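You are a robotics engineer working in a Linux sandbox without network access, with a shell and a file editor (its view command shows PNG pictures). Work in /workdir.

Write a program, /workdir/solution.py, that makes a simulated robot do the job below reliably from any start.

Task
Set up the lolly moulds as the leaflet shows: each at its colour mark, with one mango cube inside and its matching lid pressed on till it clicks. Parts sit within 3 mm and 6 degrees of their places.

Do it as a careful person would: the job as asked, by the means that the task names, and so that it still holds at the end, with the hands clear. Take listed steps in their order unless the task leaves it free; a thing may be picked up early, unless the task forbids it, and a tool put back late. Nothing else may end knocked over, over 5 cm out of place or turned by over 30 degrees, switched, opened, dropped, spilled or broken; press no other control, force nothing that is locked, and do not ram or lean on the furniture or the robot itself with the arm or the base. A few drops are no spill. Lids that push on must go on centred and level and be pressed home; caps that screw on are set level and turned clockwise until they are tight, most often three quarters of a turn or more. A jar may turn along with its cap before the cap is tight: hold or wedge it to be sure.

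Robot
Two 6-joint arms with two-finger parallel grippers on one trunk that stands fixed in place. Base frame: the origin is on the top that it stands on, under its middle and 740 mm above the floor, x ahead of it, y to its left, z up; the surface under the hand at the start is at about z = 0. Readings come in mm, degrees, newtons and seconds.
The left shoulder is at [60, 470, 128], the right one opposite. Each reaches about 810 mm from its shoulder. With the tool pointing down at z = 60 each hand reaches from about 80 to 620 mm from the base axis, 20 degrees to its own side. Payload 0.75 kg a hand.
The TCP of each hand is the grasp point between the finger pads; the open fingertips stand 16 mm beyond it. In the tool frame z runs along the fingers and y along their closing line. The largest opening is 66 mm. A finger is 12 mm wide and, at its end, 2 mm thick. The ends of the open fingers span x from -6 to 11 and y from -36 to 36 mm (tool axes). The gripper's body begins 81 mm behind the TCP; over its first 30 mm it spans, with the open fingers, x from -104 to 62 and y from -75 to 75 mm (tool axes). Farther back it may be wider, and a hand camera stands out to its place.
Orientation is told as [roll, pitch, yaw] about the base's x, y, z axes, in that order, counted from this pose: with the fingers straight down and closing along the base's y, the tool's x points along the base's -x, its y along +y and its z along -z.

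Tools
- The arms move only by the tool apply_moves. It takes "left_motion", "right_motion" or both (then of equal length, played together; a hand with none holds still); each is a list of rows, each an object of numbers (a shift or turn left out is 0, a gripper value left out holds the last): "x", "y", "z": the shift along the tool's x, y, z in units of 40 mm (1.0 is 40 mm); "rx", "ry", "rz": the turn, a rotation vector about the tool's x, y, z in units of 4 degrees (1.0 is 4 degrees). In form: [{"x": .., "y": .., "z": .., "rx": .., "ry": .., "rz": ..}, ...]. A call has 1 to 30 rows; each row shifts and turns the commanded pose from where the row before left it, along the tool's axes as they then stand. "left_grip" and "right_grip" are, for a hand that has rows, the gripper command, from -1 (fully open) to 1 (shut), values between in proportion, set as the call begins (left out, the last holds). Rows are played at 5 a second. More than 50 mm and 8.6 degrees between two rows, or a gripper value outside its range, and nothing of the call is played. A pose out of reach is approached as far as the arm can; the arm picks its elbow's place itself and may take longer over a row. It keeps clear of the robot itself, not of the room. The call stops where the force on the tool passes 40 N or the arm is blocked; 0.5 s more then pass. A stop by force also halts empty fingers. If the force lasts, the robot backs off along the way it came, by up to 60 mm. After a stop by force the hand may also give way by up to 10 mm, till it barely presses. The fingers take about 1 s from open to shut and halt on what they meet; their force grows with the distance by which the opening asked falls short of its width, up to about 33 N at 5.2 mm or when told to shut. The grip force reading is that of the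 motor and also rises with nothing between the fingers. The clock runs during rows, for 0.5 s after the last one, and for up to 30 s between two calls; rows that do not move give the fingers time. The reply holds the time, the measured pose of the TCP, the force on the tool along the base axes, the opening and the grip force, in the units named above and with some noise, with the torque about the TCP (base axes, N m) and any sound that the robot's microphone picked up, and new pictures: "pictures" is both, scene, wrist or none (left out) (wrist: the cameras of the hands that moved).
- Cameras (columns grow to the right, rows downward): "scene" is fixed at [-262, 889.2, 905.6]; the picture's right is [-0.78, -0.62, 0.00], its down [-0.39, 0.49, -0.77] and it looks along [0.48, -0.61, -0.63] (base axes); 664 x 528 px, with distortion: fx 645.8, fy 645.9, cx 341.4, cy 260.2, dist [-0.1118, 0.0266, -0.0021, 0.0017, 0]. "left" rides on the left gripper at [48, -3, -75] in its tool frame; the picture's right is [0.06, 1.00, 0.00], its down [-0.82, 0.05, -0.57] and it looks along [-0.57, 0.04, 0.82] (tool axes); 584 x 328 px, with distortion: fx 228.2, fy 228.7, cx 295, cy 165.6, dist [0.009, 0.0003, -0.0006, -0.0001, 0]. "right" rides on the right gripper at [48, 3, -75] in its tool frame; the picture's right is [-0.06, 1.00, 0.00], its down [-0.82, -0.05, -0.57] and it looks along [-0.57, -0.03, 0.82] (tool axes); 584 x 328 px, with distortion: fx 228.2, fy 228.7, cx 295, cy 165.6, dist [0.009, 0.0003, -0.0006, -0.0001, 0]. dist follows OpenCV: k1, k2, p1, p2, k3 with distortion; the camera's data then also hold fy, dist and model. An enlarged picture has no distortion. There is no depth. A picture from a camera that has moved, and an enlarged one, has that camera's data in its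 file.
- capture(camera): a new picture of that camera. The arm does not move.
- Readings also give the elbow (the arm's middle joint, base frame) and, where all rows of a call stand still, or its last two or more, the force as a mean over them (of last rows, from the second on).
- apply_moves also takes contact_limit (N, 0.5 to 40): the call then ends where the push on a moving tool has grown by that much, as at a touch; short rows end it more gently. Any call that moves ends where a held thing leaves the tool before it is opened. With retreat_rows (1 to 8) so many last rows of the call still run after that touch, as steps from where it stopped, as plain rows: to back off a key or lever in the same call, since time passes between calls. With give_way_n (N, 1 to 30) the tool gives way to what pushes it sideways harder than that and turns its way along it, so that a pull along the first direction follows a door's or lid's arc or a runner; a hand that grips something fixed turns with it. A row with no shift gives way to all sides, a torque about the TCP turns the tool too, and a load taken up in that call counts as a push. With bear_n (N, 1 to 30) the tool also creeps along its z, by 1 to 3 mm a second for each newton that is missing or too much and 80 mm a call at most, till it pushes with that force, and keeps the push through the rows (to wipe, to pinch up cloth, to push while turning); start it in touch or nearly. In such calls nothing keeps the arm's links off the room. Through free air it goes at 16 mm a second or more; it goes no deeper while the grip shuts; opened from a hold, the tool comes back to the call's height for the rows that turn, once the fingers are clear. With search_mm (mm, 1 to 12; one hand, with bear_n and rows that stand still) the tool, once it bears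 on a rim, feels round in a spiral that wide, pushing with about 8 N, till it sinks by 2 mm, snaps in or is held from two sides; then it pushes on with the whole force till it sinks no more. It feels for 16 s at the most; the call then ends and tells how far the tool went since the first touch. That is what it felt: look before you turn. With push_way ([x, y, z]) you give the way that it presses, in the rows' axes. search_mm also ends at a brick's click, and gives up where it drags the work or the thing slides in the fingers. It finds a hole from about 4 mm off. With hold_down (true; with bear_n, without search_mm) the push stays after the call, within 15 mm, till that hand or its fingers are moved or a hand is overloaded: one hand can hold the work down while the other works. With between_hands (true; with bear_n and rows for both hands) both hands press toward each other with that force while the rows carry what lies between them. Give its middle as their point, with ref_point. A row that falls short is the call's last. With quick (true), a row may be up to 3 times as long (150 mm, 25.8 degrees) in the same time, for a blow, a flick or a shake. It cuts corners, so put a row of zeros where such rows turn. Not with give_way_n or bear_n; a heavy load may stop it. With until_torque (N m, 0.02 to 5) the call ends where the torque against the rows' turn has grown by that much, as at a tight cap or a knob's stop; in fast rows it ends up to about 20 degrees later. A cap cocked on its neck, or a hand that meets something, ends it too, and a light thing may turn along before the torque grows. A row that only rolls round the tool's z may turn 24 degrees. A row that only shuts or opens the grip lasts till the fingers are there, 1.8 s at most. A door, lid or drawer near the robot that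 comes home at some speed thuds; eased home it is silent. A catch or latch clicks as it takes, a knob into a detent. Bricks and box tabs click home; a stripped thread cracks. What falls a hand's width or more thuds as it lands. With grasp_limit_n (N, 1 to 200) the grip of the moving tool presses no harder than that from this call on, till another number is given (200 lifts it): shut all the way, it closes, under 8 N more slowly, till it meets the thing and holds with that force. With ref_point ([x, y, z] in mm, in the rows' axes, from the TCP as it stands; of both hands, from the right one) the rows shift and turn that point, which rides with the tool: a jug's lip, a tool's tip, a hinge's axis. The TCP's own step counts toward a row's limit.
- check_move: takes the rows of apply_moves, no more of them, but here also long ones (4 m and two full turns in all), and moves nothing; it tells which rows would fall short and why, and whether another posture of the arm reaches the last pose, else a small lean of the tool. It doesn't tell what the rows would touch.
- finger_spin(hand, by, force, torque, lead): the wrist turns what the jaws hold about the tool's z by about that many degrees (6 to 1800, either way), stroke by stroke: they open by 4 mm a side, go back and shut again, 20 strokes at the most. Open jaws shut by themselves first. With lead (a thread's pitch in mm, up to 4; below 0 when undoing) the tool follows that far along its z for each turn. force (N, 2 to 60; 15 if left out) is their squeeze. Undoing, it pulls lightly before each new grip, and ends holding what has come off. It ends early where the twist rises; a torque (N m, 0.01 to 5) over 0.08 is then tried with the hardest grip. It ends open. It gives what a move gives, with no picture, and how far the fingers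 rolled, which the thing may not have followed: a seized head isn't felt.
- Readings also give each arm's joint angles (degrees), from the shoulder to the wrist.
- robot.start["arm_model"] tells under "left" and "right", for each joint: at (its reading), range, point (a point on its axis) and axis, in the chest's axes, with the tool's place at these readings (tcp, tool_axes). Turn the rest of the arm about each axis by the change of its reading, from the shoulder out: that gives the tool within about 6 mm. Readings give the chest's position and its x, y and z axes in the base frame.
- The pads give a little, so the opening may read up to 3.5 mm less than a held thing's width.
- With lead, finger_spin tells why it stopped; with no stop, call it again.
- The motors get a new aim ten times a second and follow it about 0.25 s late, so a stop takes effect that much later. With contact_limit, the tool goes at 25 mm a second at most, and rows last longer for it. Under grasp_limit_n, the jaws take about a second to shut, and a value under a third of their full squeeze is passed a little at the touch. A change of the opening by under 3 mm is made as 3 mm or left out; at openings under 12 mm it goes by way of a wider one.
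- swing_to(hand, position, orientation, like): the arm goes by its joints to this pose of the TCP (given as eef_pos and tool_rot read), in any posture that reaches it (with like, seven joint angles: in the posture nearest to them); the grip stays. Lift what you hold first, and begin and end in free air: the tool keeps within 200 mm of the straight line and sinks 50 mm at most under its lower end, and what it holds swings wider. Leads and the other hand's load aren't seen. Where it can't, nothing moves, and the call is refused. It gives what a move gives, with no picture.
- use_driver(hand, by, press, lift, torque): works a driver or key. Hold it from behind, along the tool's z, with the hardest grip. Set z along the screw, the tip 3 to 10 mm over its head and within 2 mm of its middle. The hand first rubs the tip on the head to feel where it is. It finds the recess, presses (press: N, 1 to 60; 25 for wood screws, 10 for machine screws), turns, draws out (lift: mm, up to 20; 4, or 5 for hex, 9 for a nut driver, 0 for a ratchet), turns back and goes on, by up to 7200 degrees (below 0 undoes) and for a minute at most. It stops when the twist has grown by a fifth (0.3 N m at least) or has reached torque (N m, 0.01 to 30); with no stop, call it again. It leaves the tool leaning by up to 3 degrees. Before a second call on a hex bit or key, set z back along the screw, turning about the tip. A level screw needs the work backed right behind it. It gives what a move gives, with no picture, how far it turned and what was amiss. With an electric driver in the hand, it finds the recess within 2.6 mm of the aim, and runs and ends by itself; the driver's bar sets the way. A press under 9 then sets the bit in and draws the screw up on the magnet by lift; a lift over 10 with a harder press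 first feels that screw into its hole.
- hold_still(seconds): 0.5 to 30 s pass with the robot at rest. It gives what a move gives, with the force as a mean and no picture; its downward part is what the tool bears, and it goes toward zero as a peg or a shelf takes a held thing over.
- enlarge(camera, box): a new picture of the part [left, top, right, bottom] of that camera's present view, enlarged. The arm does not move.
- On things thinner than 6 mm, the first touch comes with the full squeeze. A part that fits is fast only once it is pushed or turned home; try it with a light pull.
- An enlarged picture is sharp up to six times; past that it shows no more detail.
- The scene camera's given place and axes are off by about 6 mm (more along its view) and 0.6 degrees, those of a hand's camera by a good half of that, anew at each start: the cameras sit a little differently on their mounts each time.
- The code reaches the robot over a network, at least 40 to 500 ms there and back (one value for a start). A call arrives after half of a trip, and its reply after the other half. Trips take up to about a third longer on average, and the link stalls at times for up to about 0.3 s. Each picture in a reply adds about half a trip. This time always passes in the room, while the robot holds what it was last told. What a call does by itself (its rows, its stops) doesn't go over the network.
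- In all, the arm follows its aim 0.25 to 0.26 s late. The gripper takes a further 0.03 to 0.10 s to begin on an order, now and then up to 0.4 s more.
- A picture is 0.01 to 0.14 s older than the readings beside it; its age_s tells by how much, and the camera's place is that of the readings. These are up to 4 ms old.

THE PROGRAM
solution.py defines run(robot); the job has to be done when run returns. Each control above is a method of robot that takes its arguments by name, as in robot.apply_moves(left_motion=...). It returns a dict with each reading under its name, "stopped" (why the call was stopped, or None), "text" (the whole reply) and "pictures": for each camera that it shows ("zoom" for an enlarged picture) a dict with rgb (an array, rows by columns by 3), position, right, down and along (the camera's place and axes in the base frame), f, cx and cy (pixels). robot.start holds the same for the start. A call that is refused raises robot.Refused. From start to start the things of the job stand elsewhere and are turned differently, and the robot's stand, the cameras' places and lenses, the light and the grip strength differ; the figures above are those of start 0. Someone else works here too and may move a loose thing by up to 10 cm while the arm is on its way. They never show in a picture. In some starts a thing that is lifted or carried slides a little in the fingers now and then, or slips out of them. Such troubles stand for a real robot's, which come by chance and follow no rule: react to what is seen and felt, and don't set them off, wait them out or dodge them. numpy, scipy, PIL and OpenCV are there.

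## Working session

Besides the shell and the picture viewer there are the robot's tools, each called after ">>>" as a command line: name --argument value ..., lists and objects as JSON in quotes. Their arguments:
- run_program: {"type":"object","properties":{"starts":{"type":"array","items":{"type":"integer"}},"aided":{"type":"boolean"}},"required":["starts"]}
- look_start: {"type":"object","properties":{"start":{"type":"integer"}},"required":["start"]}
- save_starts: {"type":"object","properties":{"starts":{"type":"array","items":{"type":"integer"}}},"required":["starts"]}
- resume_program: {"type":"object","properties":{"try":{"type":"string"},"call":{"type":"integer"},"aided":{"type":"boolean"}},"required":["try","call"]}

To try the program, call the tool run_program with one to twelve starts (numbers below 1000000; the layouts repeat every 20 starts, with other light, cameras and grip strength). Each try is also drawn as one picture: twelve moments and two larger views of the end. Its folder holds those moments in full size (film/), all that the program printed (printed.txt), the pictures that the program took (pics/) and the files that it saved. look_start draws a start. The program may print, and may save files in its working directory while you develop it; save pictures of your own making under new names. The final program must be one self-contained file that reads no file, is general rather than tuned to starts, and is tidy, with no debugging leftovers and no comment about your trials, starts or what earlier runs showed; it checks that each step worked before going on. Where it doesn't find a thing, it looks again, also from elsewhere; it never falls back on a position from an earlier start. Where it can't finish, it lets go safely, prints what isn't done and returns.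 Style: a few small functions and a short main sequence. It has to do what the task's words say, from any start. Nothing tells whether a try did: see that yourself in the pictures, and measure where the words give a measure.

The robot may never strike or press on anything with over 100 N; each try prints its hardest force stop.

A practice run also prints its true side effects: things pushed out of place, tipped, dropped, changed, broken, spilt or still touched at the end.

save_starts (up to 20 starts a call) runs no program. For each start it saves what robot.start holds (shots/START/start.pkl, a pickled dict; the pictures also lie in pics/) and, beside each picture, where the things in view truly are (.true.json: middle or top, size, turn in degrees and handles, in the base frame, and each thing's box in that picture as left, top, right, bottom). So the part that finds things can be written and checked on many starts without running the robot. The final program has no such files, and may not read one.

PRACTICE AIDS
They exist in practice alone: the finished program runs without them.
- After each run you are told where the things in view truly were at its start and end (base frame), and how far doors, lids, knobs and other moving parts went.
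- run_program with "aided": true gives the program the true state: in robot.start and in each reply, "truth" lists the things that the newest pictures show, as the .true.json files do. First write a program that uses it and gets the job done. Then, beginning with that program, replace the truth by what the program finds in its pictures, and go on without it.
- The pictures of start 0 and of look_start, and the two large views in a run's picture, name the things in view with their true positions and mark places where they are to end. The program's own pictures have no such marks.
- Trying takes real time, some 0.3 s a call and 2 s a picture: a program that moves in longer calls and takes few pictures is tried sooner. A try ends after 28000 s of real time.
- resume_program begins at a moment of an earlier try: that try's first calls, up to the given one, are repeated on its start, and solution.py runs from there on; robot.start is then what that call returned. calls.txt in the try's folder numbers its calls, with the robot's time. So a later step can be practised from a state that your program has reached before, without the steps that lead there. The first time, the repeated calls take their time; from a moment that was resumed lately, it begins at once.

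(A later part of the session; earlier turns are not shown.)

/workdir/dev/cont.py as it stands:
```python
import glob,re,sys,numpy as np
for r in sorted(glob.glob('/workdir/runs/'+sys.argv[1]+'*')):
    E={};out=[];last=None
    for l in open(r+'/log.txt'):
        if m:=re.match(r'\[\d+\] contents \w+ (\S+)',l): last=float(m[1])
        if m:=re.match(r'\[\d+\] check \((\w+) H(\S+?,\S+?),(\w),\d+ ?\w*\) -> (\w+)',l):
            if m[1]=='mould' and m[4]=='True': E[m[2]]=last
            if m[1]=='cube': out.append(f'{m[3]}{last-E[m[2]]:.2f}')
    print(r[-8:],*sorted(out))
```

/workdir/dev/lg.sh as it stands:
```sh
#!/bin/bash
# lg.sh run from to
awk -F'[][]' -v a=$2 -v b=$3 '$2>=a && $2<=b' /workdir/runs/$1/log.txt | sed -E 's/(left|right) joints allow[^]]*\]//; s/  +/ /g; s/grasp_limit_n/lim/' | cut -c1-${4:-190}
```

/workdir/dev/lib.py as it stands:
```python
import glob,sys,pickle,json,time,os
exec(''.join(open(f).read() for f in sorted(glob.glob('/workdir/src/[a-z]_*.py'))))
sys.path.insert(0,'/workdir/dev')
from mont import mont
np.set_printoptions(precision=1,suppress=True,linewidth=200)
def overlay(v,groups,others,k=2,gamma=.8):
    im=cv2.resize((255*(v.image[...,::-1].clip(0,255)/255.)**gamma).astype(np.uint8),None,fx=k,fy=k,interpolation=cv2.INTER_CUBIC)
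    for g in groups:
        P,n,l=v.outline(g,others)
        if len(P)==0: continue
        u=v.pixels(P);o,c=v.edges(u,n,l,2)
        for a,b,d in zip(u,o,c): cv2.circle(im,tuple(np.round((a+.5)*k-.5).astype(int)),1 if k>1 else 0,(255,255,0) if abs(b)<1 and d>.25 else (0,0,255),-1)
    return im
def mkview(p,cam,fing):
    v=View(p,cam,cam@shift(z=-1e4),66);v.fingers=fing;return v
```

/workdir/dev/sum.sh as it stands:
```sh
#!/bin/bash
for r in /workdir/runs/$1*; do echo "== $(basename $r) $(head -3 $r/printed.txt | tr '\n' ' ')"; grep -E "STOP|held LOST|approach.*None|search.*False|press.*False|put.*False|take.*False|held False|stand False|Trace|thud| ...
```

>>> run_program --starts '[44,51,107,167,173,111,126,122,140,131,132,157]'

```text
start 44: the program ran to its end; ended at 1568 s after 1032 calls; force stops 0; side effects: none; picture: runs/026_start44/film.png
truly, at the start (base frame, mm): lolly stand middle [377.0, -56.0, 26.0], turned -159.0 degrees; lolly mould middle [383.0, 230.0, 45.0], turned -90.0 degrees; mango cube middle [250.0, 285.0, 17.0], turned -90.0 degrees; lolly mould middle [468.0, 230.0, 45.0], turned -90.0 degrees; mango cube middle [292.0, 285.0, 17.0], turned -90.0 degrees; lolly mould middle [383.0, 150.0, 45.0], turned -90.0 degrees; mango cube middle [250.0, 230.0, 17.0], turned -90.0 degrees; lolly mould middle [449.0, 158.0, 45.0], turned 10.0 degrees; mango cube middle [292.0, 230.0, 17.0], turned -90.0 degrees; lolly mould middle [383.0, 310.0, 45.0], turned -90.0 degrees; mango cube middle [250.0, 175.0, 17.0], turned -90.0 degrees; lolly mould middle [468.0, 310.0, 45.0], turned -90.0 degrees; mango cube middle [292.0, 175.0, 17.0], turned -90.0 degrees; stick lid middle [429.0, -309.0, 55.0], turned -95.0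 degrees; stick lid middle [339.0, -301.0, 55.0], turned -95.0 degrees; stick lid middle [415.0, -468.0, 55.0], turned -95.0 degrees
truly, at the end (base frame, mm): lolly stand middle [377.0, -56.0, 26.0], turned -159.0 degrees; lolly mould middle [455.0, -64.0, 48.0], turned -136.0 degrees; lolly mould middle [430.0, 2.0, 48.0], turned -111.0 degrees; lolly mould middle [389.0, -88.0, 48.0], turned -98.0 degrees; lolly mould middle [364.0, -22.0, 48.0], turned -25.0 degrees; mango cube middle [325.0, -110.0, 20.0], turned 46.0 degrees; lolly mould middle [299.0, -47.0, 48.0], turned -125.0 degrees; mango cube middle [299.0, -50.0, 20.0], turned -65.0 degrees; lolly mould middle [323.0, -113.0, 48.0], turned -142.0 degrees; mango cube middle [368.0, -24.0, 20.0], turned -115.0 degrees; stick lid middle [455.0, -64.0, 89.0], turned -158.0 degrees; stick lid middle [430.0, 2.0, 89.0], turned -159.0 degrees; stick lid middle [364.0, -22.0, 89.0], turned -158.0 degrees; stick lid middle [389.0, -88.0, 89.0], turned -159.0 degrees; stick lid middle [323.0, -113.0, 89.0], turned -159.0 degrees; stick lid middle [299.0, -47.0, 89.0], turned -158.0 degrees
{'touch': 26}
calls 1032 looks 134 real 2682 cpu 62

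start 51: the program ran to its end; ended at 1222 s after 782 calls; force stops 0; side effects: none; picture: runs/026_start51/film.png
truly, at the start (base frame, mm): lolly stand middle [378.0, -102.0, 26.0], turned -169.0 degrees; lolly mould middle [371.0, 194.0, 45.0], turned -86.0 degrees; mango cube middle [235.0, 239.0, 17.0], turned -86.0 degrees; lolly mould middle [455.0, 200.0, 45.0], turned -86.0 degrees; mango cube middle [277.0, 242.0, 17.0], turned -86.0 degrees; lolly mould middle [376.0, 114.0, 45.0], turned -86.0 degrees; mango cube middle [238.0, 184.0, 17.0], turned -86.0 degrees; lolly mould middle [449.0, 105.0, 45.0], turned 173.0 degrees; mango cube middle [280.0, 187.0, 17.0], turned -86.0 degrees; lolly mould middle [365.0, 274.0, 45.0], turned -86.0 degrees; mango cube middle [242.0, 129.0, 17.0], turned -86.0 degrees; lolly mould middle [450.0, 279.0, 45.0], turned -86.0 degrees; mango cube middle [284.0, 132.0, 17.0], turned -86.0 degrees; stick lid middle [422.0, -349.0, 55.0], turned -93.0 degrees; stick lid middle [332.0, -345.0, 55.0], turned -93.0 degrees; stick lid middle [414.0, -509.0, 55.0], turned -93.0 degrees
truly, at the end (base frame, mm): lolly stand middle [378.0, -102.0, 26.0], turned -169.0 degrees; lolly mould middle [454.0, -123.0, 48.0], turned -155.0 degrees; mango cube middle [314.0, -147.0, 20.0], turned -174.0 degrees; lolly mould middle [440.0, -55.0, 48.0], turned -106.0 degrees; lolly mould middle [385.0, -136.0, 48.0], turned -103.0 degrees; mango cube middle [374.0, -69.0, 20.0], turned -139.0 degrees; lolly mould middle [372.0, -67.0, 48.0], turned 161.0 degrees; mango cube middle [304.0, -83.0, 20.0], turned -19.0 degrees; lolly mould middle [303.0, -80.0, 48.0], turned -115.0 degrees; lolly mould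 middle [317.0, -148.0, 48.0], turned -75.0 degrees; stick lid middle [454.0, -123.0, 89.0], turned -170.0 degrees; stick lid middle [440.0, -55.0, 89.0], turned -170.0 degrees; stick lid middle [372.0, -67.0, 89.0], turned 10.0 degrees; stick lid middle [385.0, -136.0, 89.0], turned 11.0 degrees; stick lid middle [303.0, -80.0, 89.0], turned -170.0 degrees; stick lid middle [317.0, -148.0, 89.0], turned -170.0 degrees
{'touch': 6}
calls 782 looks 122 real 1843 cpu 57

start 107: the program ran to its end; ended at 1507 s after 1155 calls; force stops 0; side effects: none; picture: runs/026_start107/film.png
truly, at the start (base frame, mm): lolly stand middle [357.0, -18.0, 26.0], turned -5.0 degrees; lolly mould middle [381.0, 297.0, 45.0], turned -90.0 degrees; mango cube middle [249.0, 351.0, 17.0], turned -90.0 degrees; lolly mould middle [466.0, 297.0, 45.0], turned -90.0 degrees; mango cube middle [291.0, 351.0, 17.0], turned -90.0 degrees; lolly mould middle [381.0, 217.0, 45.0], turned -90.0 degrees; mango cube middle [249.0, 296.0, 17.0], turned -90.0 degrees; lolly mould middle [466.0, 217.0, 45.0], turned -90.0 degrees; mango cube middle [291.0, 296.0, 17.0], turned -90.0 degrees; lolly mould middle [381.0, 377.0, 45.0], turned -90.0 degrees; mango cube middle [249.0, 241.0, 17.0], turned -90.0 degrees; lolly mould middle [466.0, 377.0, 45.0], turned -90.0 degrees; mango cube middle [291.0, 241.0, 17.0], turned -90.0 degrees; stick lid middle [417.0, -261.0, 55.0], turned -90.0 degrees; stick lid middle [327.0, -260.0, 55.0], turned -90.0 degrees; stick lid middle [416.0, -421.0, 55.0], turned -90.0 degrees
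truly, at the end (base frame, mm): lolly stand middle [358.0, -17.0, 26.0], turned -6.0 degrees; lolly mould middle [283.0, -45.0, 48.0], turned -108.0 degrees; lolly mould middle [291.0, 25.0, 48.0], turned -94.0 degrees; lolly mould middle [355.0, -51.0, 48.0], turned -102.0 degrees; mango cube middle [283.0, -41.0, 20.0], turned -170.0 degrees; lolly mould middle [361.0, 18.0, 48.0], turned -106.0 degrees; lolly mould middle [424.0, -58.0, 48.0], turned -117.0 degrees; mango cube middle [362.0, 21.0, 20.0], turned -86.0 degrees; lolly mould middle [431.0, 12.0, 48.0], turned -99.0 degrees; mango cube middle [294.0, 26.0, 20.0], turned -145.0 degrees; stick lid middle [283.0, -45.0, 89.0], turned 174.0 degrees; stick lid middle [291.0, 25.0, 89.0], turned -5.0 degrees; stick lid middle [355.0, -51.0, 89.0], turned 176.0 degrees; stick lid middle [361.0, 18.0, 89.0], turned -5.0 degrees; stick lid middle [431.0, 12.0, 89.0], turned -6.0 degrees; stick lid middle [424.0, -58.0, 89.0], turned 174.0 degrees
{'take': 1, 'touch': 41}
calls 1155 looks 122 real 2654 cpu 60

start 167: the program ran to its end; ended at 1327 s after 926 calls; force stops 0; side effects: none; picture: runs/026_start167/film.png
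truly, at the start (base frame, mm): lolly stand middle [357.0, -18.0, 26.0], turned -5.0 degrees; lolly mould middle [381.0, 297.0, 45.0], turned -90.0 degrees; mango cube middle [248.0, 351.0, 17.0], turned -90.0 degrees; lolly mould middle [466.0, 297.0, 45.0], turned -90.0 degrees; mango cube middle [290.0, 351.0, 17.0], turned -90.0 degrees; lolly mould middle [381.0, 217.0, 45.0], turned -90.0 degrees; mango cube middle [249.0, 296.0, 17.0], turned -90.0 degrees; lolly mould middle [466.0, 217.0, 45.0], turned -90.0 degrees; mango cube middle [291.0, 296.0, 17.0], turned -90.0 degrees; lolly mould middle [381.0, 377.0, 45.0], turned -90.0 degrees; mango cube middle [249.0, 241.0, 17.0], turned -90.0 degrees; lolly mould middle [466.0, 377.0, 45.0], turned -90.0 degrees; mango cube middle [291.0, 241.0, 17.0], turned -90.0 degrees; stick lid middle [417.0, -260.0, 55.0], turned -90.0 degrees; stick lid middle [327.0, -260.0, 55.0], turned -90.0 degrees; stick lid middle [416.0, -420.0, 55.0], turned -90.0 degrees
truly, at the end (base frame, mm): lolly stand middle [357.0, -20.0, 26.0], turned -5.0 degrees; lolly mould middle [285.0, -48.0, 48.0], turned -110.0 degrees; lolly mould middle [291.0, 22.0, 48.0], turned -126.0 degrees; lolly mould middle [354.0, -54.0, 48.0], turned -96.0 degrees; mango cube middle [286.0, -50.0, 20.0], turned -158.0 degrees; lolly mould middle [361.0, 16.0, 48.0], turned -109.0 degrees; lolly mould middle [430.0, 10.0, 48.0], turned -125.0 degrees; mango cube middle [361.0, 17.0, 20.0], turned -112.0 degrees; lolly mould middle [425.0, -60.0, 48.0], turned -134.0 degrees; mango cube middle [295.0, 24.0, 20.0], turned -61.0 degrees; stick lid middle [285.0, -48.0, 89.0], turned 175.0 degrees; stick lid middle [291.0, 22.0, 89.0], turned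 175.0 degrees; stick lid middle [354.0, -54.0, 89.0], turned 175.0 degrees; stick lid middle [361.0, 16.0, 89.0], turned -5.0 degrees; stick lid middle [425.0, -60.0, 89.0], turned 176.0 degrees; stick lid middle [430.0, 10.0, 89.0], turned 176.0 degrees
{'put': 2, 'appr': 1, 'touch': 20}
calls 926 looks 122 real 2177 cpu 55

start 173: the program ran to its end; ended at 2121 s after 1542 calls; force stops 0; side effects: none; picture: runs/026_start173/film.png
truly, at the start (base frame, mm): lolly stand middle [280.0, -102.0, 26.0], turned 133.0 degrees; lolly mould middle [351.0, 217.0, 45.0], turned -73.0 degrees; lolly mould middle [418.0, 230.0, 45.0], turned -90.0 degrees; mango cube middle [242.0, 285.0, 17.0], turned -90.0 degrees; lolly mould middle [333.0, 150.0, 45.0], turned -90.0 degrees; mango cube middle [200.0, 230.0, 17.0], turned -90.0 degrees; lolly mould middle [407.0, 143.0, 45.0], turned 163.0 degrees; mango cube middle [242.0, 230.0, 17.0], turned -90.0 degrees; lolly mould middle [333.0, 310.0, 45.0], turned -90.0 degrees; mango cube middle [200.0, 175.0, 17.0], turned -90.0 degrees; lolly mould middle [418.0, 310.0, 45.0], turned -90.0 degrees; mango cube middle [242.0, 175.0, 17.0], turned -90.0 degrees; stick lid middle [342.0, -317.0, 55.0], turned -88.0 degrees; stick lid middle [252.0, -320.0, 55.0], turned -88.0 degrees; stick lid middle [347.0, -477.0, 55.0], turned -88.0 degrees; stick lid middle [257.0, -480.0, 55.0], turned -88.0 degrees
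truly, at the end (base frame, mm): lolly stand middle [279.0, -101.0, 26.0], turned 133.0 degrees; lolly mould middle [302.0, -176.0, 48.0], turned -141.0 degrees; lolly mould middle [353.0, -129.0, 48.0], turned -146.0 degrees; lolly mould middle [255.0, -125.0, 48.0], turned -126.0 degrees; mango cube middle [310.0, -79.0, 20.0], turned -93.0 degrees; lolly mould middle [306.0, -78.0, 48.0], turned 142.0 degrees; lolly mould middle [207.0, -74.0, 48.0], turned -133.0 degrees; mango cube middle [258.0, -23.0, 20.0], turned -94.0 degrees; lolly mould middle [258.0, -26.0, 48.0], turned 104.0 degrees; mango cube middle [207.0, -77.0, 20.0], turned -151.0 degrees; stick lid middle [302.0, -176.0, 89.0], turned -47.0 degrees; stick lid middle [353.0, -129.0, 89.0], turned -47.0 degrees; stick lid middle [255.0, -125.0, 89.0], turned 133.0 degrees; stick lid middle [306.0, -78.0, 89.0], turned 133.0 degrees; stick lid middle [207.0, -74.0, 89.0], turned -47.0 degrees; stick lid middle [258.0, -26.0, 89.0], turned -48.0 degrees
{'put': 3, 'check': 1, 'touch': 70}
calls 1542 looks 172 real 3475 cpu 72

start 111: the program ran to its end; ended at 1345 s after 833 calls; force stops 0; side effects: none; picture: runs/026_start111/film.png
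truly, at the start (base frame, mm): lolly stand middle [378.0, -102.0, 26.0], turned -169.0 degrees; lolly mould middle [371.0, 194.0, 45.0], turned -86.0 degrees; lolly mould middle [455.0, 200.0, 45.0], turned -86.0 degrees; mango cube middle [277.0, 242.0, 17.0], turned -86.0 degrees; lolly mould middle [376.0, 114.0, 45.0], turned -86.0 degrees; lolly mould middle [449.0, 105.0, 45.0], turned 173.0 degrees; mango cube middle [280.0, 187.0, 17.0], turned -86.0 degrees; lolly mould middle [365.0, 274.0, 45.0], turned -86.0 degrees; mango cube middle [242.0, 129.0, 17.0], turned -86.0 degrees; lolly mould middle [450.0, 279.0, 45.0], turned -86.0 degrees; mango cube middle [284.0, 132.0, 17.0], turned -86.0 degrees; stick lid middle [422.0, -349.0, 55.0], turned -93.0 degrees; stick lid middle [332.0, -345.0, 55.0], turned -93.0 degrees; stick lid middle [414.0, -509.0, 55.0], turned -93.0 degrees; stick lid middle [324.0, -505.0, 55.0], turned -93.0 degrees; stick lid middle [418.0, -429.0, 55.0], turned -93.0 degrees
truly, at the end (base frame, mm): lolly stand middle [378.0, -102.0, 26.0], turned -170.0 degrees; lolly mould middle [454.0, -123.0, 48.0], turned -146.0 degrees; mango cube middle [384.0, -136.0, 20.0], turned -21.0 degrees; lolly mould middle [441.0, -54.0, 48.0], turned -92.0 degrees; lolly mould middle [385.0, -135.0, 48.0], turned -114.0 degrees; mango cube middle [440.0, -54.0, 20.0], turned 140.0 degrees; lolly mould middle [373.0, -66.0, 48.0], turned 168.0 degrees; lolly mould middle [303.0, -79.0, 48.0], turned -113.0 degrees; mango cube middle [301.0, -80.0, 20.0], turned -119.0 degrees; lolly mould middle [316.0, -148.0, 48.0], turned -62.0 degrees; mango cube middle [374.0, -67.0, 20.0], turned -148.0 degrees; stick lid middle [454.0, -123.0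, 89.0], turned -168.0 degrees; stick lid middle [441.0, -54.0, 89.0], turned -169.0 degrees; stick lid middle [373.0, -66.0, 89.0], turned 11.0 degrees; stick lid middle [385.0, -135.0, 89.0], turned 10.0 degrees; stick lid middle [316.0, -148.0, 89.0], turned -169.0 degrees
{'touch': 11}
calls 833 looks 124 real 2138 cpu 57

start 126: the program ran to its end; ended at 1212 s after 809 calls; force stops 0; side effects: none; picture: runs/026_start126/film.png
truly, at the start (base frame, mm): lolly stand middle [274.0, -114.0, 26.0], turned -149.0 degrees; lolly mould middle [319.0, 178.0, 45.0], turned -89.0 degrees; mango cube middle [186.0, 231.0, 17.0], turned -89.0 degrees; lolly mould middle [404.0, 178.0, 45.0], turned -89.0 degrees; mango cube middle [228.0, 231.0, 17.0], turned -89.0 degrees; lolly mould middle [319.0, 98.0, 45.0], turned -89.0 degrees; mango cube middle [186.0, 176.0, 17.0], turned -89.0 degrees; lolly mould middle [404.0, 98.0, 45.0], turned -89.0 degrees; mango cube middle [228.0, 176.0, 17.0], turned -89.0 degrees; lolly mould middle [318.0, 258.0, 45.0], turned -89.0 degrees; mango cube middle [187.0, 121.0, 17.0], turned -89.0 degrees; lolly mould middle [403.0, 258.0, 45.0], turned -89.0 degrees; mango cube middle [229.0, 121.0, 17.0], turned -89.0 degrees; stick lid middle [344.0, -365.0, 55.0], turned -89.0 degrees; stick lid middle [254.0, -366.0, 55.0], turned -89.0 degrees; stick lid middle [346.0, -525.0, 55.0], turned -89.0 degrees
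truly, at the end (base frame, mm): lolly stand middle [273.0, -113.0, 26.0], turned -149.0 degrees; lolly mould middle [316.0, -46.0, 48.0], turned -140.0 degrees; lolly mould middle [352.0, -107.0, 48.0], turned -123.0 degrees; mango cube middle [351.0, -107.0, 20.0], turned 135.0 degrees; lolly mould middle [292.0, -142.0, 48.0], turned -100.0 degrees; mango cube middle [259.0, -84.0, 20.0], turned 52.0 degrees; lolly mould middle [255.0, -82.0, 48.0], turned -134.0 degrees; mango cube middle [315.0, -51.0, 20.0], turned -23.0 degrees; lolly mould middle [195.0, -119.0, 48.0], turned -119.0 degrees; lolly mould middle [230.0, -179.0, 48.0], turned -140.0 degrees; stick lid middle [352.0, -107.0, 89.0], turned -148.0 degrees; stick lid middle [316.0, -46.0, 89.0], turned -149.0 degrees; stick lid middle [292.0, -142.0, 89.0], turned 31.0 degrees; stick lid middle [255.0, -82.0, 89.0], turned 31.0 degrees; stick lid middle [230.0, -179.0, 89.0], turned -148.0 degrees; stick lid middle [195.0, -119.0, 89.0], turned -148.0 degrees
{'put': 2, 'touch': 11}
calls 809 looks 120 real 1929 cpu 66

start 122: the program ran to its end; ended at 1251 s after 841 calls; force stops 0; side effects: none; picture: runs/026_start122/film.png
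truly, at the start (base frame, mm): lolly stand middle [354.0, 0.0, 26.0], turned 15.0 degrees; lolly mould middle [372.0, 295.0, 45.0], turned -91.0 degrees; mango cube middle [241.0, 353.0, 17.0], turned -91.0 degrees; lolly mould middle [457.0, 293.0, 45.0], turned -91.0 degrees; mango cube middle [283.0, 352.0, 17.0], turned -91.0 degrees; lolly mould middle [370.0, 215.0, 45.0], turned -91.0 degrees; mango cube middle [240.0, 298.0, 17.0], turned -91.0 degrees; lolly mould middle [561.0, 245.0, 41.0], turned 37.0 degrees; mango cube middle [282.0, 297.0, 17.0], turned -91.0 degrees; lolly mould middle [374.0, 375.0, 45.0], turned -91.0 degrees; mango cube middle [238.0, 243.0, 17.0], turned -91.0 degrees; lolly mould middle [459.0, 373.0, 45.0], turned -91.0 degrees; mango cube middle [280.0, 242.0, 17.0], turned -91.0 degrees; stick lid middle [408.0, -250.0, 55.0], turned -90.0 degrees; stick lid middle [318.0, -250.0, 55.0], turned -90.0 degrees; stick lid middle [408.0, -410.0, 55.0], turned -90.0 degrees
truly, at the end (base frame, mm): lolly stand middle [354.0, 0.0, 26.0], turned 15.0 degrees; lolly mould middle [295.0, -50.0, 48.0], turned -134.0 degrees; lolly mould middle [277.0, 18.0, 48.0], turned -143.0 degrees; lolly mould middle [363.0, -32.0, 48.0], turned 103.0 degrees; lolly mould middle [346.0, 35.0, 48.0], turned 141.0 degrees; mango cube middle [298.0, -50.0, 20.0], turned -114.0 degrees; lolly mould middle [430.0, -16.0, 48.0], turned -117.0 degrees; mango cube middle [277.0, 16.0, 19.0], turned -27.0 degrees; lolly mould middle [413.0, 52.0, 48.0], turned -121.0 degrees; mango cube middle [345.0, 37.0, 20.0], turned -117.0 degrees; stick lid middle [295.0, -50.0, 89.0], turned -165.0 degrees; stick lid middle [277.0, 18.0, 89.0], turned -164.0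 degrees; stick lid middle [346.0, 35.0, 89.0], turned -166.0 degrees; stick lid middle [363.0, -32.0, 89.0], turned -165.0 degrees; stick lid middle [413.0, 52.0, 89.0], turned -167.0 degrees; stick lid middle [430.0, -16.0, 89.0], turned -166.0 degrees
{'take': 1, 'touch': 12}
calls 841 looks 119 real 2032 cpu 60

start 140: the program ran to its end; ended at 1364 s after 868 calls; force stops 0; side effects: none; picture: runs/026_start140/film.png
truly, at the start (base frame, mm): lolly stand middle [348.0, 36.0, 26.0], turned -126.0 degrees; lolly mould middle [383.0, 330.0, 45.0], turned -90.0 degrees; mango cube middle [250.0, 385.0, 17.0], turned -90.0 degrees; lolly mould middle [468.0, 330.0, 45.0], turned -90.0 degrees; mango cube middle [292.0, 385.0, 17.0], turned -90.0 degrees; lolly mould middle [383.0, 250.0, 45.0], turned -90.0 degrees; mango cube middle [250.0, 330.0, 17.0], turned -90.0 degrees; lolly mould middle [467.0, 236.0, 45.0], turned 91.0 degrees; mango cube middle [292.0, 330.0, 17.0], turned -90.0 degrees; lolly mould middle [383.0, 410.0, 45.0], turned -90.0 degrees; mango cube middle [250.0, 275.0, 17.0], turned -90.0 degrees; lolly mould middle [468.0, 410.0, 45.0], turned -90.0 degrees; mango cube middle [292.0, 275.0, 17.0], turned -90.0 degrees; stick lid middle [377.0, -195.0, 55.0], turned -73.0 degrees; stick lid middle [290.0, -221.0, 55.0], turned -73.0 degrees; stick lid middle [423.0, -348.0, 55.0], turned -73.0 degrees
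truly, at the end (base frame, mm): lolly stand middle [348.0, 36.0, 26.0], turned -126.0 degrees; lolly mould middle [418.0, 73.0, 48.0], turned -28.0 degrees; mango cube middle [374.0, 12.0, 19.0], turned 100.0 degrees; lolly mould middle [361.0, 114.0, 48.0], turned -89.0 degrees; lolly mould middle [319.0, 58.0, 48.0], turned -101.0 degrees; lolly mould middle [376.0, 15.0, 48.0], turned 92.0 degrees; lolly mould middle [278.0, -1.0, 48.0], turned -142.0 degrees; lolly mould middle [336.0, -42.0, 48.0], turned -140.0 degrees; stick lid middle [418.0, 73.0, 89.0], turned -126.0 degrees; stick lid middle [361.0, 114.0, 89.0], turned 54.0 degrees; stick lid middle [319.0, 58.0, 89.0], turned 54.0 degrees; stick lid middle [376.0, 15.0, 89.0], turned -126.0 degrees; stick lid middle [336.0, -42.0, 89.0], turned -126.0 degrees; stick lid middle [278.0, -1.0, 89.0], turned -126.0 degrees; napkin middle [351.0, 657.0, 18.0], its own corners [[315.0, 611.0, 1.0], [266.0, 679.0, 15.0], [380.0, 758.0, 1.0], [467.0, 547.0, 1.0]], 32% lying open; fruit dish middle [271.0, 330.0, 10.0], turned -90.0 degrees
{'touch': 16}
calls 868 looks 117 real 2188 cpu 57

start 131: the program ran to its end; ended at 1416 s after 819 calls; force stops 0; side effects: none; picture: runs/026_start131/film.png
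truly, at the start (base frame, mm): lolly stand middle [378.0, -102.0, 26.0], turned -169.0 degrees; lolly mould middle [371.0, 194.0, 45.0], turned -86.0 degrees; mango cube middle [235.0, 239.0, 17.0], turned -86.0 degrees; lolly mould middle [456.0, 199.0, 45.0], turned -86.0 degrees; mango cube middle [277.0, 242.0, 17.0], turned -86.0 degrees; lolly mould middle [376.0, 114.0, 45.0], turned -86.0 degrees; mango cube middle [238.0, 184.0, 17.0], turned -86.0 degrees; lolly mould middle [449.0, 105.0, 45.0], turned 173.0 degrees; mango cube middle [280.0, 187.0, 17.0], turned -86.0 degrees; lolly mould middle [365.0, 273.0, 45.0], turned -86.0 degrees; mango cube middle [242.0, 129.0, 17.0], turned -86.0 degrees; lolly mould middle [450.0, 279.0, 45.0], turned -86.0 degrees; mango cube middle [284.0, 132.0, 17.0], turned -86.0 degrees; stick lid middle [421.0, -349.0, 55.0], turned -93.0 degrees; stick lid middle [332.0, -345.0, 55.0], turned -93.0 degrees; stick lid middle [413.0, -509.0, 55.0], turned -93.0 degrees
truly, at the end (base frame, mm): lolly stand middle [378.0, -102.0, 26.0], turned -169.0 degrees; lolly mould middle [454.0, -124.0, 48.0], turned -148.0 degrees; mango cube middle [382.0, -136.0, 20.0], turned 51.0 degrees; lolly mould middle [442.0, -55.0, 48.0], turned -115.0 degrees; lolly mould middle [385.0, -136.0, 48.0], turned -109.0 degrees; lolly mould middle [371.0, -68.0, 48.0], turned 158.0 degrees; lolly mould middle [303.0, -80.0, 48.0], turned -124.0 degrees; mango cube middle [305.0, -78.0, 20.0], turned 172.0 degrees; lolly mould middle [317.0, -149.0, 48.0], turned -83.0 degrees; mango cube middle [372.0, -69.0, 20.0], turned -1.0 degrees; stick lid middle [317.0, -149.0, 89.0], turned -169.0 degrees; stick lid middle [303.0, -80.0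, 89.0], turned -169.0 degrees; napkin middle [351.0, 507.0, 18.0], its own corners [[315.0, 461.0, 1.0], [266.0, 529.0, 15.0], [380.0, 608.0, 1.0], [467.0, 397.0, 1.0]], 32% lying open; lolly lid tray middle [372.0, -427.0, 25.0], turned -93.0 degrees; fruit dish middle [259.0, 186.0, 10.0], turned -86.0 degrees; lolly mould tray middle [351.0, 192.0, 8.0], turned -86.0 degrees
{'put': 2, 'touch': 8}
calls 819 looks 119 real 2220 cpu 56

start 132: the program ran to its end; ended at 2070 s after 1140 calls; force stops 1, the hardest at 40 N; side effects: none; picture: runs/026_start132/film.png
truly, at the start (base frame, mm): lolly stand middle [381.0, 7.0, 26.0], turned 17.0 degrees; lolly mould middle [378.0, 344.0, 45.0], turned -88.0 degrees; mango cube middle [244.0, 395.0, 17.0], turned -88.0 degrees; lolly mould middle [463.0, 347.0, 45.0], turned -88.0 degrees; mango cube middle [286.0, 396.0, 17.0], turned -88.0 degrees; lolly mould middle [381.0, 264.0, 45.0], turned -88.0 degrees; mango cube middle [246.0, 340.0, 17.0], turned -88.0 degrees; lolly mould middle [465.0, 267.0, 45.0], turned -88.0 degrees; mango cube middle [288.0, 341.0, 17.0], turned -88.0 degrees; lolly mould middle [376.0, 424.0, 45.0], turned -88.0 degrees; lolly mould middle [461.0, 427.0, 45.0], turned -88.0 degrees; mango cube middle [289.0, 286.0, 17.0], turned -88.0 degrees; stick lid middle [400.0, -209.0, 55.0], turned -93.0 degrees; stick lid middle [310.0, -205.0, 55.0], turned -93.0 degrees; stick lid middle [392.0, -369.0, 55.0], turned -93.0 degrees; stick lid middle [302.0, -365.0, 55.0], turned -93.0 degrees
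truly, at the end (base frame, mm): lolly stand middle [381.0, 6.0, 26.0], turned 17.0 degrees; lolly mould middle [325.0, -47.0, 48.0], turned 55.0 degrees; lolly mould middle [303.0, 20.0, 48.0], turned -73.0 degrees; mango cube middle [457.0, -7.0, 20.0], turned -149.0 degrees; lolly mould middle [371.0, 40.0, 48.0], turned -30.0 degrees; lolly mould middle [392.0, -27.0, 48.0], turned -117.0 degrees; lolly mould middle [458.0, -8.0, 48.0], turned -141.0 degrees; lolly mould middle [439.0, 59.0, 48.0], turned -132.0 degrees; mango cube middle [374.0, 40.0, 20.0], turned -143.0 degrees; stick lid middle [325.0, -47.0, 89.0], turned -163.0 degrees; stick lid middle [303.0, 20.0, 89.0], turned -162.0 degrees; stick lid middle [392.0, -27.0, 89.0], turned -162.0 degrees; stick lid middle [371.0, 40.0, 89.0], turned 17.0 degrees; stick lid middle [458.0, -8.0, 89.0], turned 17.0 degrees; stick lid middle [439.0, 59.0, 89.0], turned 18.0 degrees; fruit dish middle [266.0, 341.0, 10.0], turned -88.0 degrees
{'stop': 1, 'put': 1, 'appr': 1, 'touch': 35, 'press': 1, 'relay': 1}
calls 1140 looks 129 real 3395 cpu 68

start 157: the program ran to its end; ended at 1749 s after 1165 calls; force stops 1, the hardest at 40 N; side effects: none; picture: runs/026_start157/film.png
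truly, at the start (base frame, mm): lolly stand middle [394.0, -58.0, 26.0], turned -79.0 degrees; lolly mould middle [371.0, 228.0, 45.0], turned -90.0 degrees; mango cube middle [238.0, 282.0, 17.0], turned -90.0 degrees; lolly mould middle [456.0, 228.0, 45.0], turned -90.0 degrees; mango cube middle [280.0, 282.0, 17.0], turned -90.0 degrees; lolly mould middle [372.0, 148.0, 45.0], turned -90.0 degrees; mango cube middle [239.0, 227.0, 17.0], turned -90.0 degrees; lolly mould middle [490.0, 123.0, 45.0], turned 107.0 degrees; mango cube middle [281.0, 227.0, 17.0], turned -90.0 degrees; lolly mould middle [371.0, 308.0, 45.0], turned -90.0 degrees; mango cube middle [239.0, 172.0, 17.0], turned -90.0 degrees; lolly mould middle [456.0, 308.0, 45.0], turned -90.0 degrees; mango cube middle [281.0, 172.0, 17.0], turned -90.0 degrees; stick lid middle [397.0, -293.0, 55.0], turned -85.0 degrees; stick lid middle [308.0, -301.0, 55.0], turned -85.0 degrees; stick lid middle [411.0, -453.0, 55.0], turned -85.0 degrees
truly, at the end (base frame, mm): lolly stand middle [394.0, -57.0, 26.0], turned -79.0 degrees; lolly mould middle [346.0, 6.0, 48.0], turned 138.0 degrees; lolly mould middle [414.0, 18.0, 48.0], turned -101.0 degrees; lolly mould middle [361.0, -65.0, 48.0], turned -112.0 degrees; mango cube middle [361.0, -63.0, 20.0], turned 50.0 degrees; lolly mould middle [428.0, -52.0, 48.0], turned 97.0 degrees; lolly mould middle [373.0, -132.0, 48.0], turned -107.0 degrees; mango cube middle [349.0, 7.0, 20.0], turned 127.0 degrees; lolly mould middle [443.0, -120.0, 48.0], turned -55.0 degrees; mango cube middle [416.0, 18.0, 20.0], turned -115.0 degrees; stick lid middle [346.0, 6.0, 89.0], turned -79.0 degrees; stick lid middle [414.0, 18.0, 89.0], turned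 102.0 degrees; stick lid middle [361.0, -65.0, 89.0], turned 101.0 degrees; stick lid middle [428.0, -52.0, 89.0], turned -79.0 degrees; stick lid middle [373.0, -132.0, 89.0], turned -79.0 degrees; stick lid middle [443.0, -120.0, 89.0], turned -79.0 degrees
{'stop': 1, 'put': 2, 'touch': 41, 'press': 1}
calls 1165 looks 127 real 3077 cpu 63
```

```bash
cd /workdir; dev/sum.sh 026 8 120; python3 dev/cont.py 026; grep -c "heard: snap" runs/026_*/log.txt | tr '\n' ' '; ls runs/026_start131 runs/026_start131/film
```

```text
== 026_start107 {'take': 1, 'touch': 41} calls 1155 looks 122 real 2654 cpu 60 
[92] take (left pmould@[467. 376. 44.] ) -> False
== 026_start111 {'touch': 11} calls 833 looks 124 real 2138 cpu 57 
== 026_start122 {'take': 1, 'touch': 12} calls 841 looks 119 real 2032 cpu 60 
[509] take (right plid@[ 412. -323. 57.] ) -> False
== 026_start126 {'put': 2, 'touch': 11} calls 809 looks 120 real 1929 cpu 66 
[185] put (left H-70,35,g,0) -> False
[269] put (left H0,-35,o,0) -> False
== 026_start131 {'put': 2, 'touch': 8} calls 819 looks 119 real 2220 cpu 56 
[141] put (right H0,35,o,0) -> False
[298] put (left H70,-35,p,0) -> False
== 026_start132 {'stop': 1, 'put': 1, 'appr': 1, 'touch': 35, 'press': 1, 'relay': 1} calls 1140 looks 129 real 3395 cpu 68 
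[257] put (left H0,35,o,0) -> False
[525] approach (lid H70,35,p,0) -> None
[669] r n5 d[ 0.8 1.3 -0.2] r[-0.2 -0. 0.1] F[1.6 1.5 1.9] w10.9/33.2 STOP stopped in row 5 (right hand): the force on t
[670] press (right ) -> False
== 026_start140 {'touch': 16} calls 868 looks 117 real 2188 cpu 57 
== 026_start157 {'stop': 1, 'put': 2, 'touch': 41, 'press': 1} calls 1165 looks 127 real 3077 cpu 63 
[269] put (left H-70,35,g,0) -> False
[859] r n3 d[1.1 4.5 4. ] r[ 0.4 -0.3 0.4] F[5.5 8.4 5.5] w11.0/27.6 STOP stopped in row 3 (right hand): the force on th
[860] press (right ) -> False
[961] put (right H0,-35,o,0) -> False
== 026_start167 {'put': 2, 'appr': 1, 'touch': 20} calls 926 looks 122 real 2177 cpu 55 
[142] put (left H0,-35,o,0) -> False
[240] approach (mould H0,35,o,0) -> None
[312] put (left H0,35,o,0) -> False
== 026_start173 {'put': 3, 'check': 1, 'touch': 70} calls 1542 looks 172 real 3475 cpu 72 
[202] put (left H0,35,o,0) -> False
[215] put (left H0,35,o,0) -> False
[484] check (cube H0,-35,o,0 False) -> False
[627] search cube looks 47 -> False
[1510] put (right H-70,35,g,0) -> False
== 026_start44 {'touch': 26} calls 1032 looks 134 real 2682 cpu 62 
== 026_start51 {'touch': 6} calls 782 looks 122 real 1843 cpu 57 
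start107 g0.57 g0.59 o0.18 o0.22 p0.38 p0.54
start111 g0.51 g0.57 o0.12 o0.14 p0.54 p0.58
start122 g0.57 g0.59 o0.20 o0.32 p0.49 p0.51
start126 g0.52 g0.65 o0.15 o0.26 p0.42 p0.68
start131 g0.55 g0.59 o0.21 o0.26 p0.52 p0.57
start132 g0.39 g0.53 o0.23 o0.24 p0.46 p0.51
start140 g0.52 g0.53 o0.21 o0.22 p0.47 p0.57
start157 g0.50 g0.65 o0.23 o0.25 p0.43 p0.46
start167 g0.51 g0.73 o0.18 o0.18 p0.59 p0.62
start173 g0.47 g0.48 o0.09 o0.11 o0.25 p0.55 p0.61
_start44 g0.58 g0.66 o0.18 o0.24 p0.52 p0.54
_start51 g0.42 g0.47 o0.18 o0.19 p0.51 p0.55
runs/026_start107/log.txt:6 runs/026_start111/log.txt:6 runs/026_start122/log.txt:6 runs/026_start126/log.txt:6 runs/026_start131/log.txt:6 runs/026_start132/log.txt:6 runs/026_start140/log.txt:6 runs/026_start157/log.txt:6 runs/026_start167/log.txt:6 runs/026_start173/log.txt:6 runs/026_start44/log.txt:6 runs/026_start51/log.txt:6 runs/026_start131:
calls.txt
film
film.png
log.txt
pics
printed.txt
solution.py
views.pkl

runs/026_start131/film:
00_0s.png
01_41s.png
02_99s.png
03_148s.png
04_218s.png
05_348s.png
06_485s.png
07_737s.png
08_861s.png
09_1007s.png
10_1241s.png
11_1416s.png
```

View /workdir/runs/026_start131/film.png

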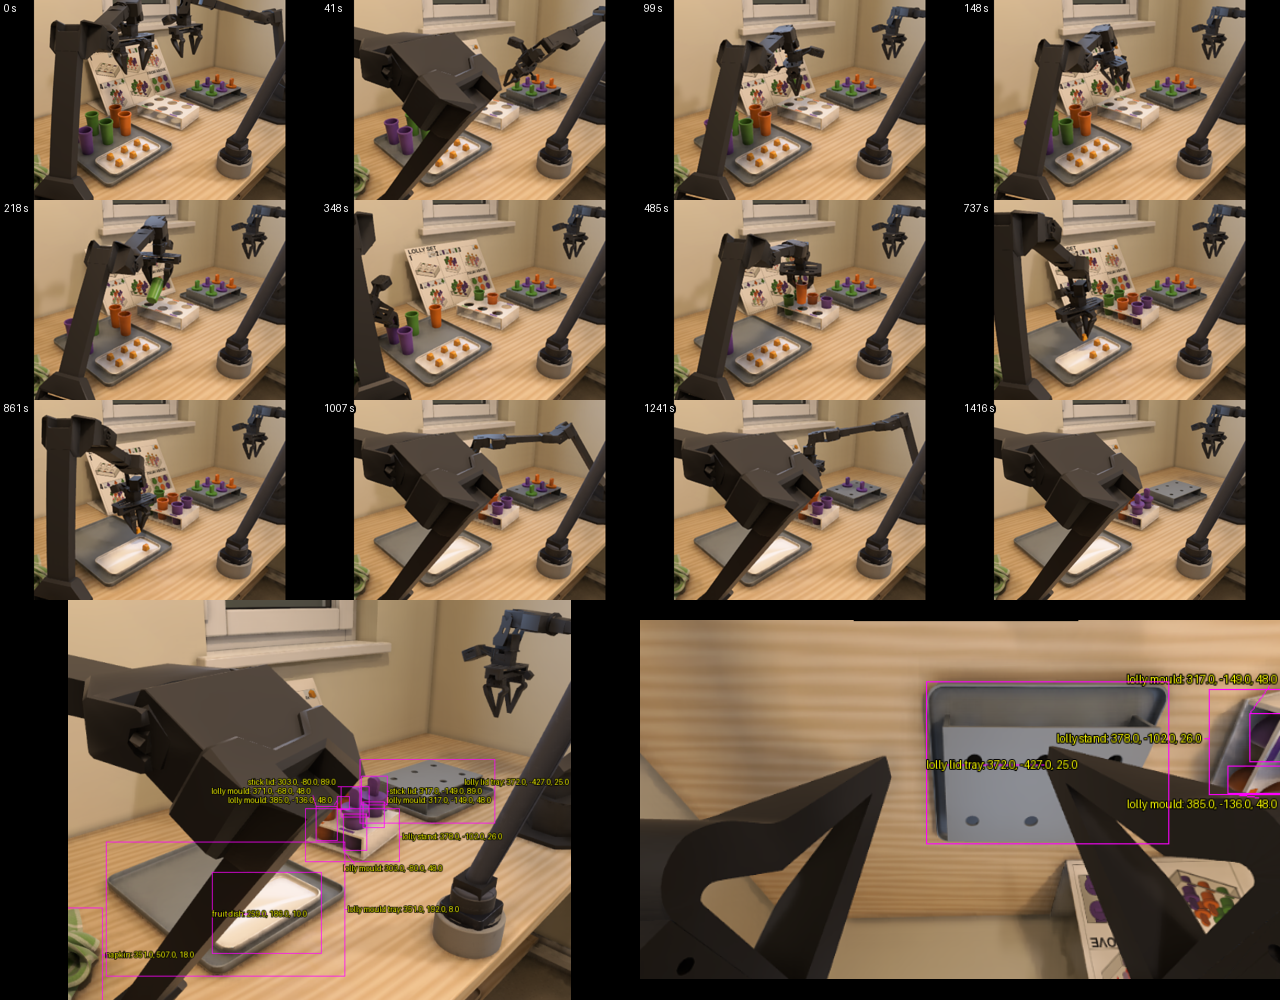

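```bash
cd /workdir; dev/lg.sh 026_start132 660 684 125; echo; dev/lg.sh 026_start157 850 866 125; echo; dev/lg.sh 026_start107 82 93 140; echo;  dev/lg.sh 026_start122 503 510 140; grep -E "^\[(2[23][0-9]|240)\] (look|update|approach)" runs/026_start167/log.txt | cut -c1-120; grep -E "^\[(50[5-9]|5[12][0-9])\] (look|update|approach|next)" runs/026_start132/log.txt | cut -c1-120; python3 dev/show.py 026_start131 3 0.4 113r 115r 118r
```

```text
[660] r n1 d[0.4 1.2 6.8] r[-0.3 0.1 -0.2] F[ 0. -0.9 3.5] w10.9/33.2 
[661] r n1 d[0.9 2.8 1.8] r[ 0.1 -0.1 0.2] F[3.2 5.7 3.9] w10.9/33.2 
[662] r n1 d[2.5 2.7 1.5] r[ 0.1 -0.6 0.4] F[6.4 9.4 7.4] w10.9/32.5 
[663] r n1 d[1.9 2.4 1.3] r[-0.1 -0.3 0.3] F[-2. -4. 3.8] w10.9/33.0 
[664] r n1 d[1.7 2.2 1.3] r[ 0.1 -0.1 0. ] F[-3.5 -6.5 4.3] w10.9/32.5 
[664] touched [1.7 2.2 1.3] 4.3
[665] r n4 d[1.6 2.3 1. ] r[0.2 0. 0. ] F[ 6.2 7.8 17.6] w10.9/33.7 
[666] r n2 d[0.8 1.7 0.8] r[-0. 0. 0.] F[ 0.2 -0.9 17.6] w10.9/32.5 
[667] r n4 d[0.7 1.7 0.4] r[-0. 0. 0.] F[ 8.7 11.1 29.1] w10.9/33.3 
[668] r n2 d[ 0.8 1.4 -0.6] r[-0.1 0. 0.2] F[-0.7 -4.2 23.3] w10.9/33.9 
[669] r n5 d[ 0.8 1.3 -0.2] r[-0.2 -0. 0.1] F[1.6 1.5 1.9] w10.9/33.2 STOP stopped in row 5 (right hand): the force on the to
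[670] r n1 d[ 1.3 1.5 -0.1] r[-0.1 -0.1 0.2] F[5.1 8.5 5. ] w10.9/33.1 stops so far: 1, the hardest at 40 N
[670] press (right <[459.6 -7.4 119.4] az-163 t29>) -> False
[671] r n5 d[-1.6 -1. 9.1] r[-0.3 0.6 -0.3] F[ 2.6 2.2 -6.6] w10.9/32.9 stops so far: 1, the hardest at 40 N
[672] r n1 d[ 0. -0.6 9.8] r[-0.1 -0.1 -0.1] F[12.2 18.5 0.9] w10.9/33.0 stops so far: 1, the hardest at 40 N
[673] r n1 d[-0.4 0.1 6.7] r[ 0.1 -0.2 0.3] F[10.7 17.5 1.2] w10.9/33.0 stops so far: 1, the hardest at 40 N
[674] r n4 d[-0.4 1.1 7.2] r[ 0.5 -0.2 0.2] F[-3.1 -3.5 -0.9] w10.9/32.9 stops so far: 1, the hardest at 40 N
[675] r n1 d[-0.8 0.4 7.4] r[ 0.4 0. -0.4] F[-4.9 -5.8 -0.3] w10.9/33.7 stops so far: 1, the hardest at 40 N
[676] r n3 d[-0.8 -1.1 5.6] r[-0.2 -0. -0.1] F[-1.6 -2.6 2.3] w10.9/32.8 stops so far: 1, the hardest at 40 N
[677] r n1 d[-1.1 -1.3 1.6] r[-0.5 0.3 -0.1] F[-3.9 -5.3 1.6] w10.9/32.9 stops so far: 1, the hardest at 40 N
[678] r n4 d[ 0. 1.8 -0.7] r[ 0.4 -0.2 0.1] F[11.2 16.5 3.3] w10.9/32.9 stops so far: 1, the hardest at 40 N
[679] r n1 d[-0.5 0.6 -0.7] r[ 0.2 -0.2 0.2] F[10.6 15.4 3.2] w10.9/33.3 stops so far: 1, the hardest at 40 N
[680] r n5 d[-1.3 0.1 -1.8] r[ 0.1 -0.1 0.2] F[-2.4 -4.4 2.8] w10.9/32.8 stops so far: 1, the hardest at 40 N
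[681] r n2 d[-0.9 0.8 -0.5] r[ 0.1 -0. -0. ] F[ -8.4 -13.3 -0.3] w10.9/32.8 stops so far: 1, the hardest at 40 N
[681] touched [-0.9 0.8 -0.5] -0.3
[682] r n4 d[-0.7 -3.1 2.9] r[-0.6 0.7 -0.3] F[-1.2 -1.3 -5.9] w10.9/33.0 stops so far: 1, the hardest at 40 N
[683] r n1 d[ 0.5 -1.2 4.2] r[-0.2 0.3 -0.1] F[ 3. 5.7 -4. ] w10.9/33.0 stops so far: 1, the hardest at 40 N
[684] r n1 d[ 0.9 -0.2 4.6] r[ 0.3 -0.1 0.1] F[12.3 17.1 0.8] w10.9/33.0 stops so far: 1, the hardest at 40 N

[850] r n1 d[0.6 3. 7.8] r[-0.2 0.1 0.3] F[ 7.5 10. 0.7] w10.9/28.2 
[851] r n1 d[0.5 3. 8. ] r[-0.2 0.1 0.3] F[ 7.1 10. -1. ] w10.9/27.3 
[852] r n2 d[3.5 2.4 7.8] r[ 0.1 -0.1 0. ] F[11.3 17.4 3.1] w10.9/28.0 
[853] r n2 d[1.9 3.1 6.8] r[ 0.2 -0.1 -0.2] F[ 7.9 12.2 1.9] w10.9/28.2 
[854] r n5 d[0.5 4.3 6.3] r[ 0.3 -0.1 0.1] F[-2. -2.7 4.4] w10.9/28.1 
[855] r n2 d[0.3 4.1 5.7] r[ 0.2 -0.1 0.1] F[ 5.3 10.2 11.1] w10.9/28.1 
[855] touched [0.3 4.1 5.7] 11.1
[856] r n1 d[0.4 3.8 5.6] r[ 0.2 -0.1 0.1] F[-0.6 -1.3 8.8] w10.9/28.1 
[857] r n3 d[1. 3.2 5.4] r[ 0.1 -0.2 0.1] F[ 3. 4.8 21.7] w11.0/28.3 
[858] r n2 d[1.1 3.3 4.6] r[ 0.1 -0.2 0.4] F[ 1.3 1.7 23.6] w11.0/27.6 
[859] r n3 d[1.1 4.5 4. ] r[ 0.4 -0.3 0.4] F[5.5 8.4 5.5] w11.0/27.6 STOP stopped in row 3 (right hand): the force on the too
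[860] r n3 d[0.9 4.4 4.4] r[ 0.4 -0.3 0.4] F[ 2.2 3. -5.4] w11.0/28.0 stops so far: 1, the hardest at 40 N
[860] press (right <[356.8 -51.4 116.3] az101 t5>) -> False
[861] r n2 d[ 1.7 4.2 19.7] r[ 0.3 -0.2 0.1] F[-7. -9.7 -4.9] w11.0/27.9 stops so far: 1, the hardest at 40 N
[862] r n2 d[ 1.5 2.1 14.5] r[-0. 0. 0.] F[4.8 7.8 4. ] w11.0/28.0 stops so far: 1, the hardest at 40 N
[863] r n1 d[ 2.3 2.9 12.1] r[ 0.2 -0.1 0. ] F[2.7 4.9 5. ] w11.0/27.7 stops so far: 1, the hardest at 40 N
[864] r n1 d[ 2.3 2.8 11.9] r[ 0.2 -0.1 0. ] F[3.5 4.7 4.1] w11.0/28.5 stops so far: 1, the hardest at 40 N
[865] r n1 d[ 2. 2.7 11.2] r[ 0.1 -0.1 0. ] F[-3. -5.8 0.1] w11.0/27.9 stops so far: 1, the hardest at 40 N
[866] r n1 d[ 2.1 2.8 10.8] r[ 0.1 -0.1 0. ] F[1.3 2.2 5.2] w11.0/27.8 stops so far: 1, the hardest at 40 N

[82] l n13 <[470.3 299.6 223.3] az-23 t1> F[-11.6 4.1 -4.9] w65.9/0.1 g66 
[84] look 25 left <[471.2 299.9 223.8] az-23 t1>
[84] update +pmould@[467. 377. 45.]
[84] search mould looks 3 -> True
[85] l n15 <[425.3 386.5 136.7] az-14 t34> F[0.2 0.8 4.1] w65.9/0.1 g66 
[87] look 26 left <[426.1 386.5 134.9] az-14 t34>
[87] approach (mould H70,-35,p,0) -> (left pmould@[467. 376. 44.] <[465.8 376.5 78. ] az-12 t34> <[-1.2 0. 74.9] az-0 t34>)
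[88] l n2 <[435.2 380.5 121.2] az-12 t34> F[-6.1 2.6 -0.2] w61.9/0.0 g62 
[89] l n2 <[445.6 381. 109.8] az-11 t34> F[-7. 1.4 1. ] w61.9/0.1 g62 
[91] look 27 left <[446.6 381. 109. ] az-12 t34>
[92] l n2 <[428.5 384.9 139.1] az-11 t35> F[ 7.8 -2.8 -1. ] w61.9/0.0 
[92] take (left pmould@[467. 376. 44.] <[465.8 376.5 78. ] az-12 t34> <[-1.2 0. 74.9] az-0 t34>) -> False
[93] l n1 <[426.1 384.6 133.8] az-12 t34> F[-1.1 0.7 3. ] w65.9/0.0 g66 

[504] look 86 right <[ 418.2 -363.2 135.5] az94 t34>
[504] update ~plid@[ 320. -323. 58.][-3.2 2.9 -0.7] ~plid@[ 412. -323. 57.][-3.2 2.6 -1.5]
[504] approach (lid H70,35,p,0) -> (right plid@[ 412. -323. 57.] <[ 412.2 -323.9 82.3] az90 t34> <[-1.2 0. 34.9] az-0 t34>)
[505] r n2 <[ 411.7 -356.5 125.5] az91 t34> F[10.1 -1.1 -0.7] w30.1/0.0 g30 
[506] r n2 <[ 411.9 -345.4 115. ] az90 t34> F[ 1.4 -1.5 4.5] w30.1/0.0 g30 
[508] look 87 right <[ 413.4 -343.2 115.1] az90 t34>
[509] r n2 <[ 412.7 -364.5 139.6] az90 t34> F[ 1. 0.2 -6.3] w30.1/0.1 
[509] take (right plid@[ 412. -323. 57.] <[ 412.2 -323.9 82.3] az90 t34> <[-1.2 0. 34.9] az-0 t34>) -> False
[509] next_place (H70,35,p,0) -> H70,35,p,0
[510] r n1 <[ 412.3 -363.5 142.3] az90 t34> F[ 1.1 -0.4 -4.8] w66.1/0.1 g66 
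[237] look 45 left <[276.9 -41.2 166.9] az53 t32>
[240] look 46 left <[451.3 220.4 149.7] az-28 t12>
[240] update -omould@[465. 215.  44.]
[240] approach (mould H0,35,o,0) -> None
[507] look 87 right <[ 443.6 -318.8  128.2] az141 t43>
[507] update ~plid@[ 399. -287.   58.][-4.4  0.6 -1.1] ~glid@[ 404. -205.   58.][-1.3  3.9 -2.1]
[510] look 88 right <[ 402.2 -344.4  128.6] az96 t49>
[510] update ~plid@[ 308. -279.   57.][-3.3  5.3 -1.5]
[514] look 89 right <[ 310.3 -224.4  132.8] az-91 t42>
[514] update ~plid@[ 311. -287.   57.][ 2.6 -7.9 -0.3] ~plid@[ 403. -292.   57.][ 1.5 -5.7 -0.5]
[518] look 90 right <[ 400.9 -352.8  127.3] az89 t49>
[518] update ~plid@[ 309. -279.   57.][-2.   7.2  0.3]
[521] look 91 right <[ 401.  -348.9  126.4] az89 t49>
[521] update ~plid@[ 402. -287.   57.][-1.2  5.5 -0. ]
[525] look 92 right <[ 313.3 -223.8  136.5] az-92 t42>
[525] update ~plid@[ 310. -286.   57.][ 1.7 -7.1 -0.1] ~plid@[ 402. -292.   57.][ 0.8 -5.4 -0. ]
[525] approach (lid H70,35,p,0) -> None
[525] next_place (H70,35,p,0) -> H-70,-35,p,95
[529] look 93 right <[ 310.4 -287.4  151.2] az87 t0>
[529] update ~plid@[ 311. -283.   58.][0.2 2.9 1. ] ~plid@[ 402. -288.   58.][-0.5  3.6  0.6]
[529] approach (lid H-70,-35,p,95) -> (right plid@[ 311. -283.   58.] <[ 311.2 -279.5   81.8] az82 t0> <[ 4.  0. 34.] az
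```

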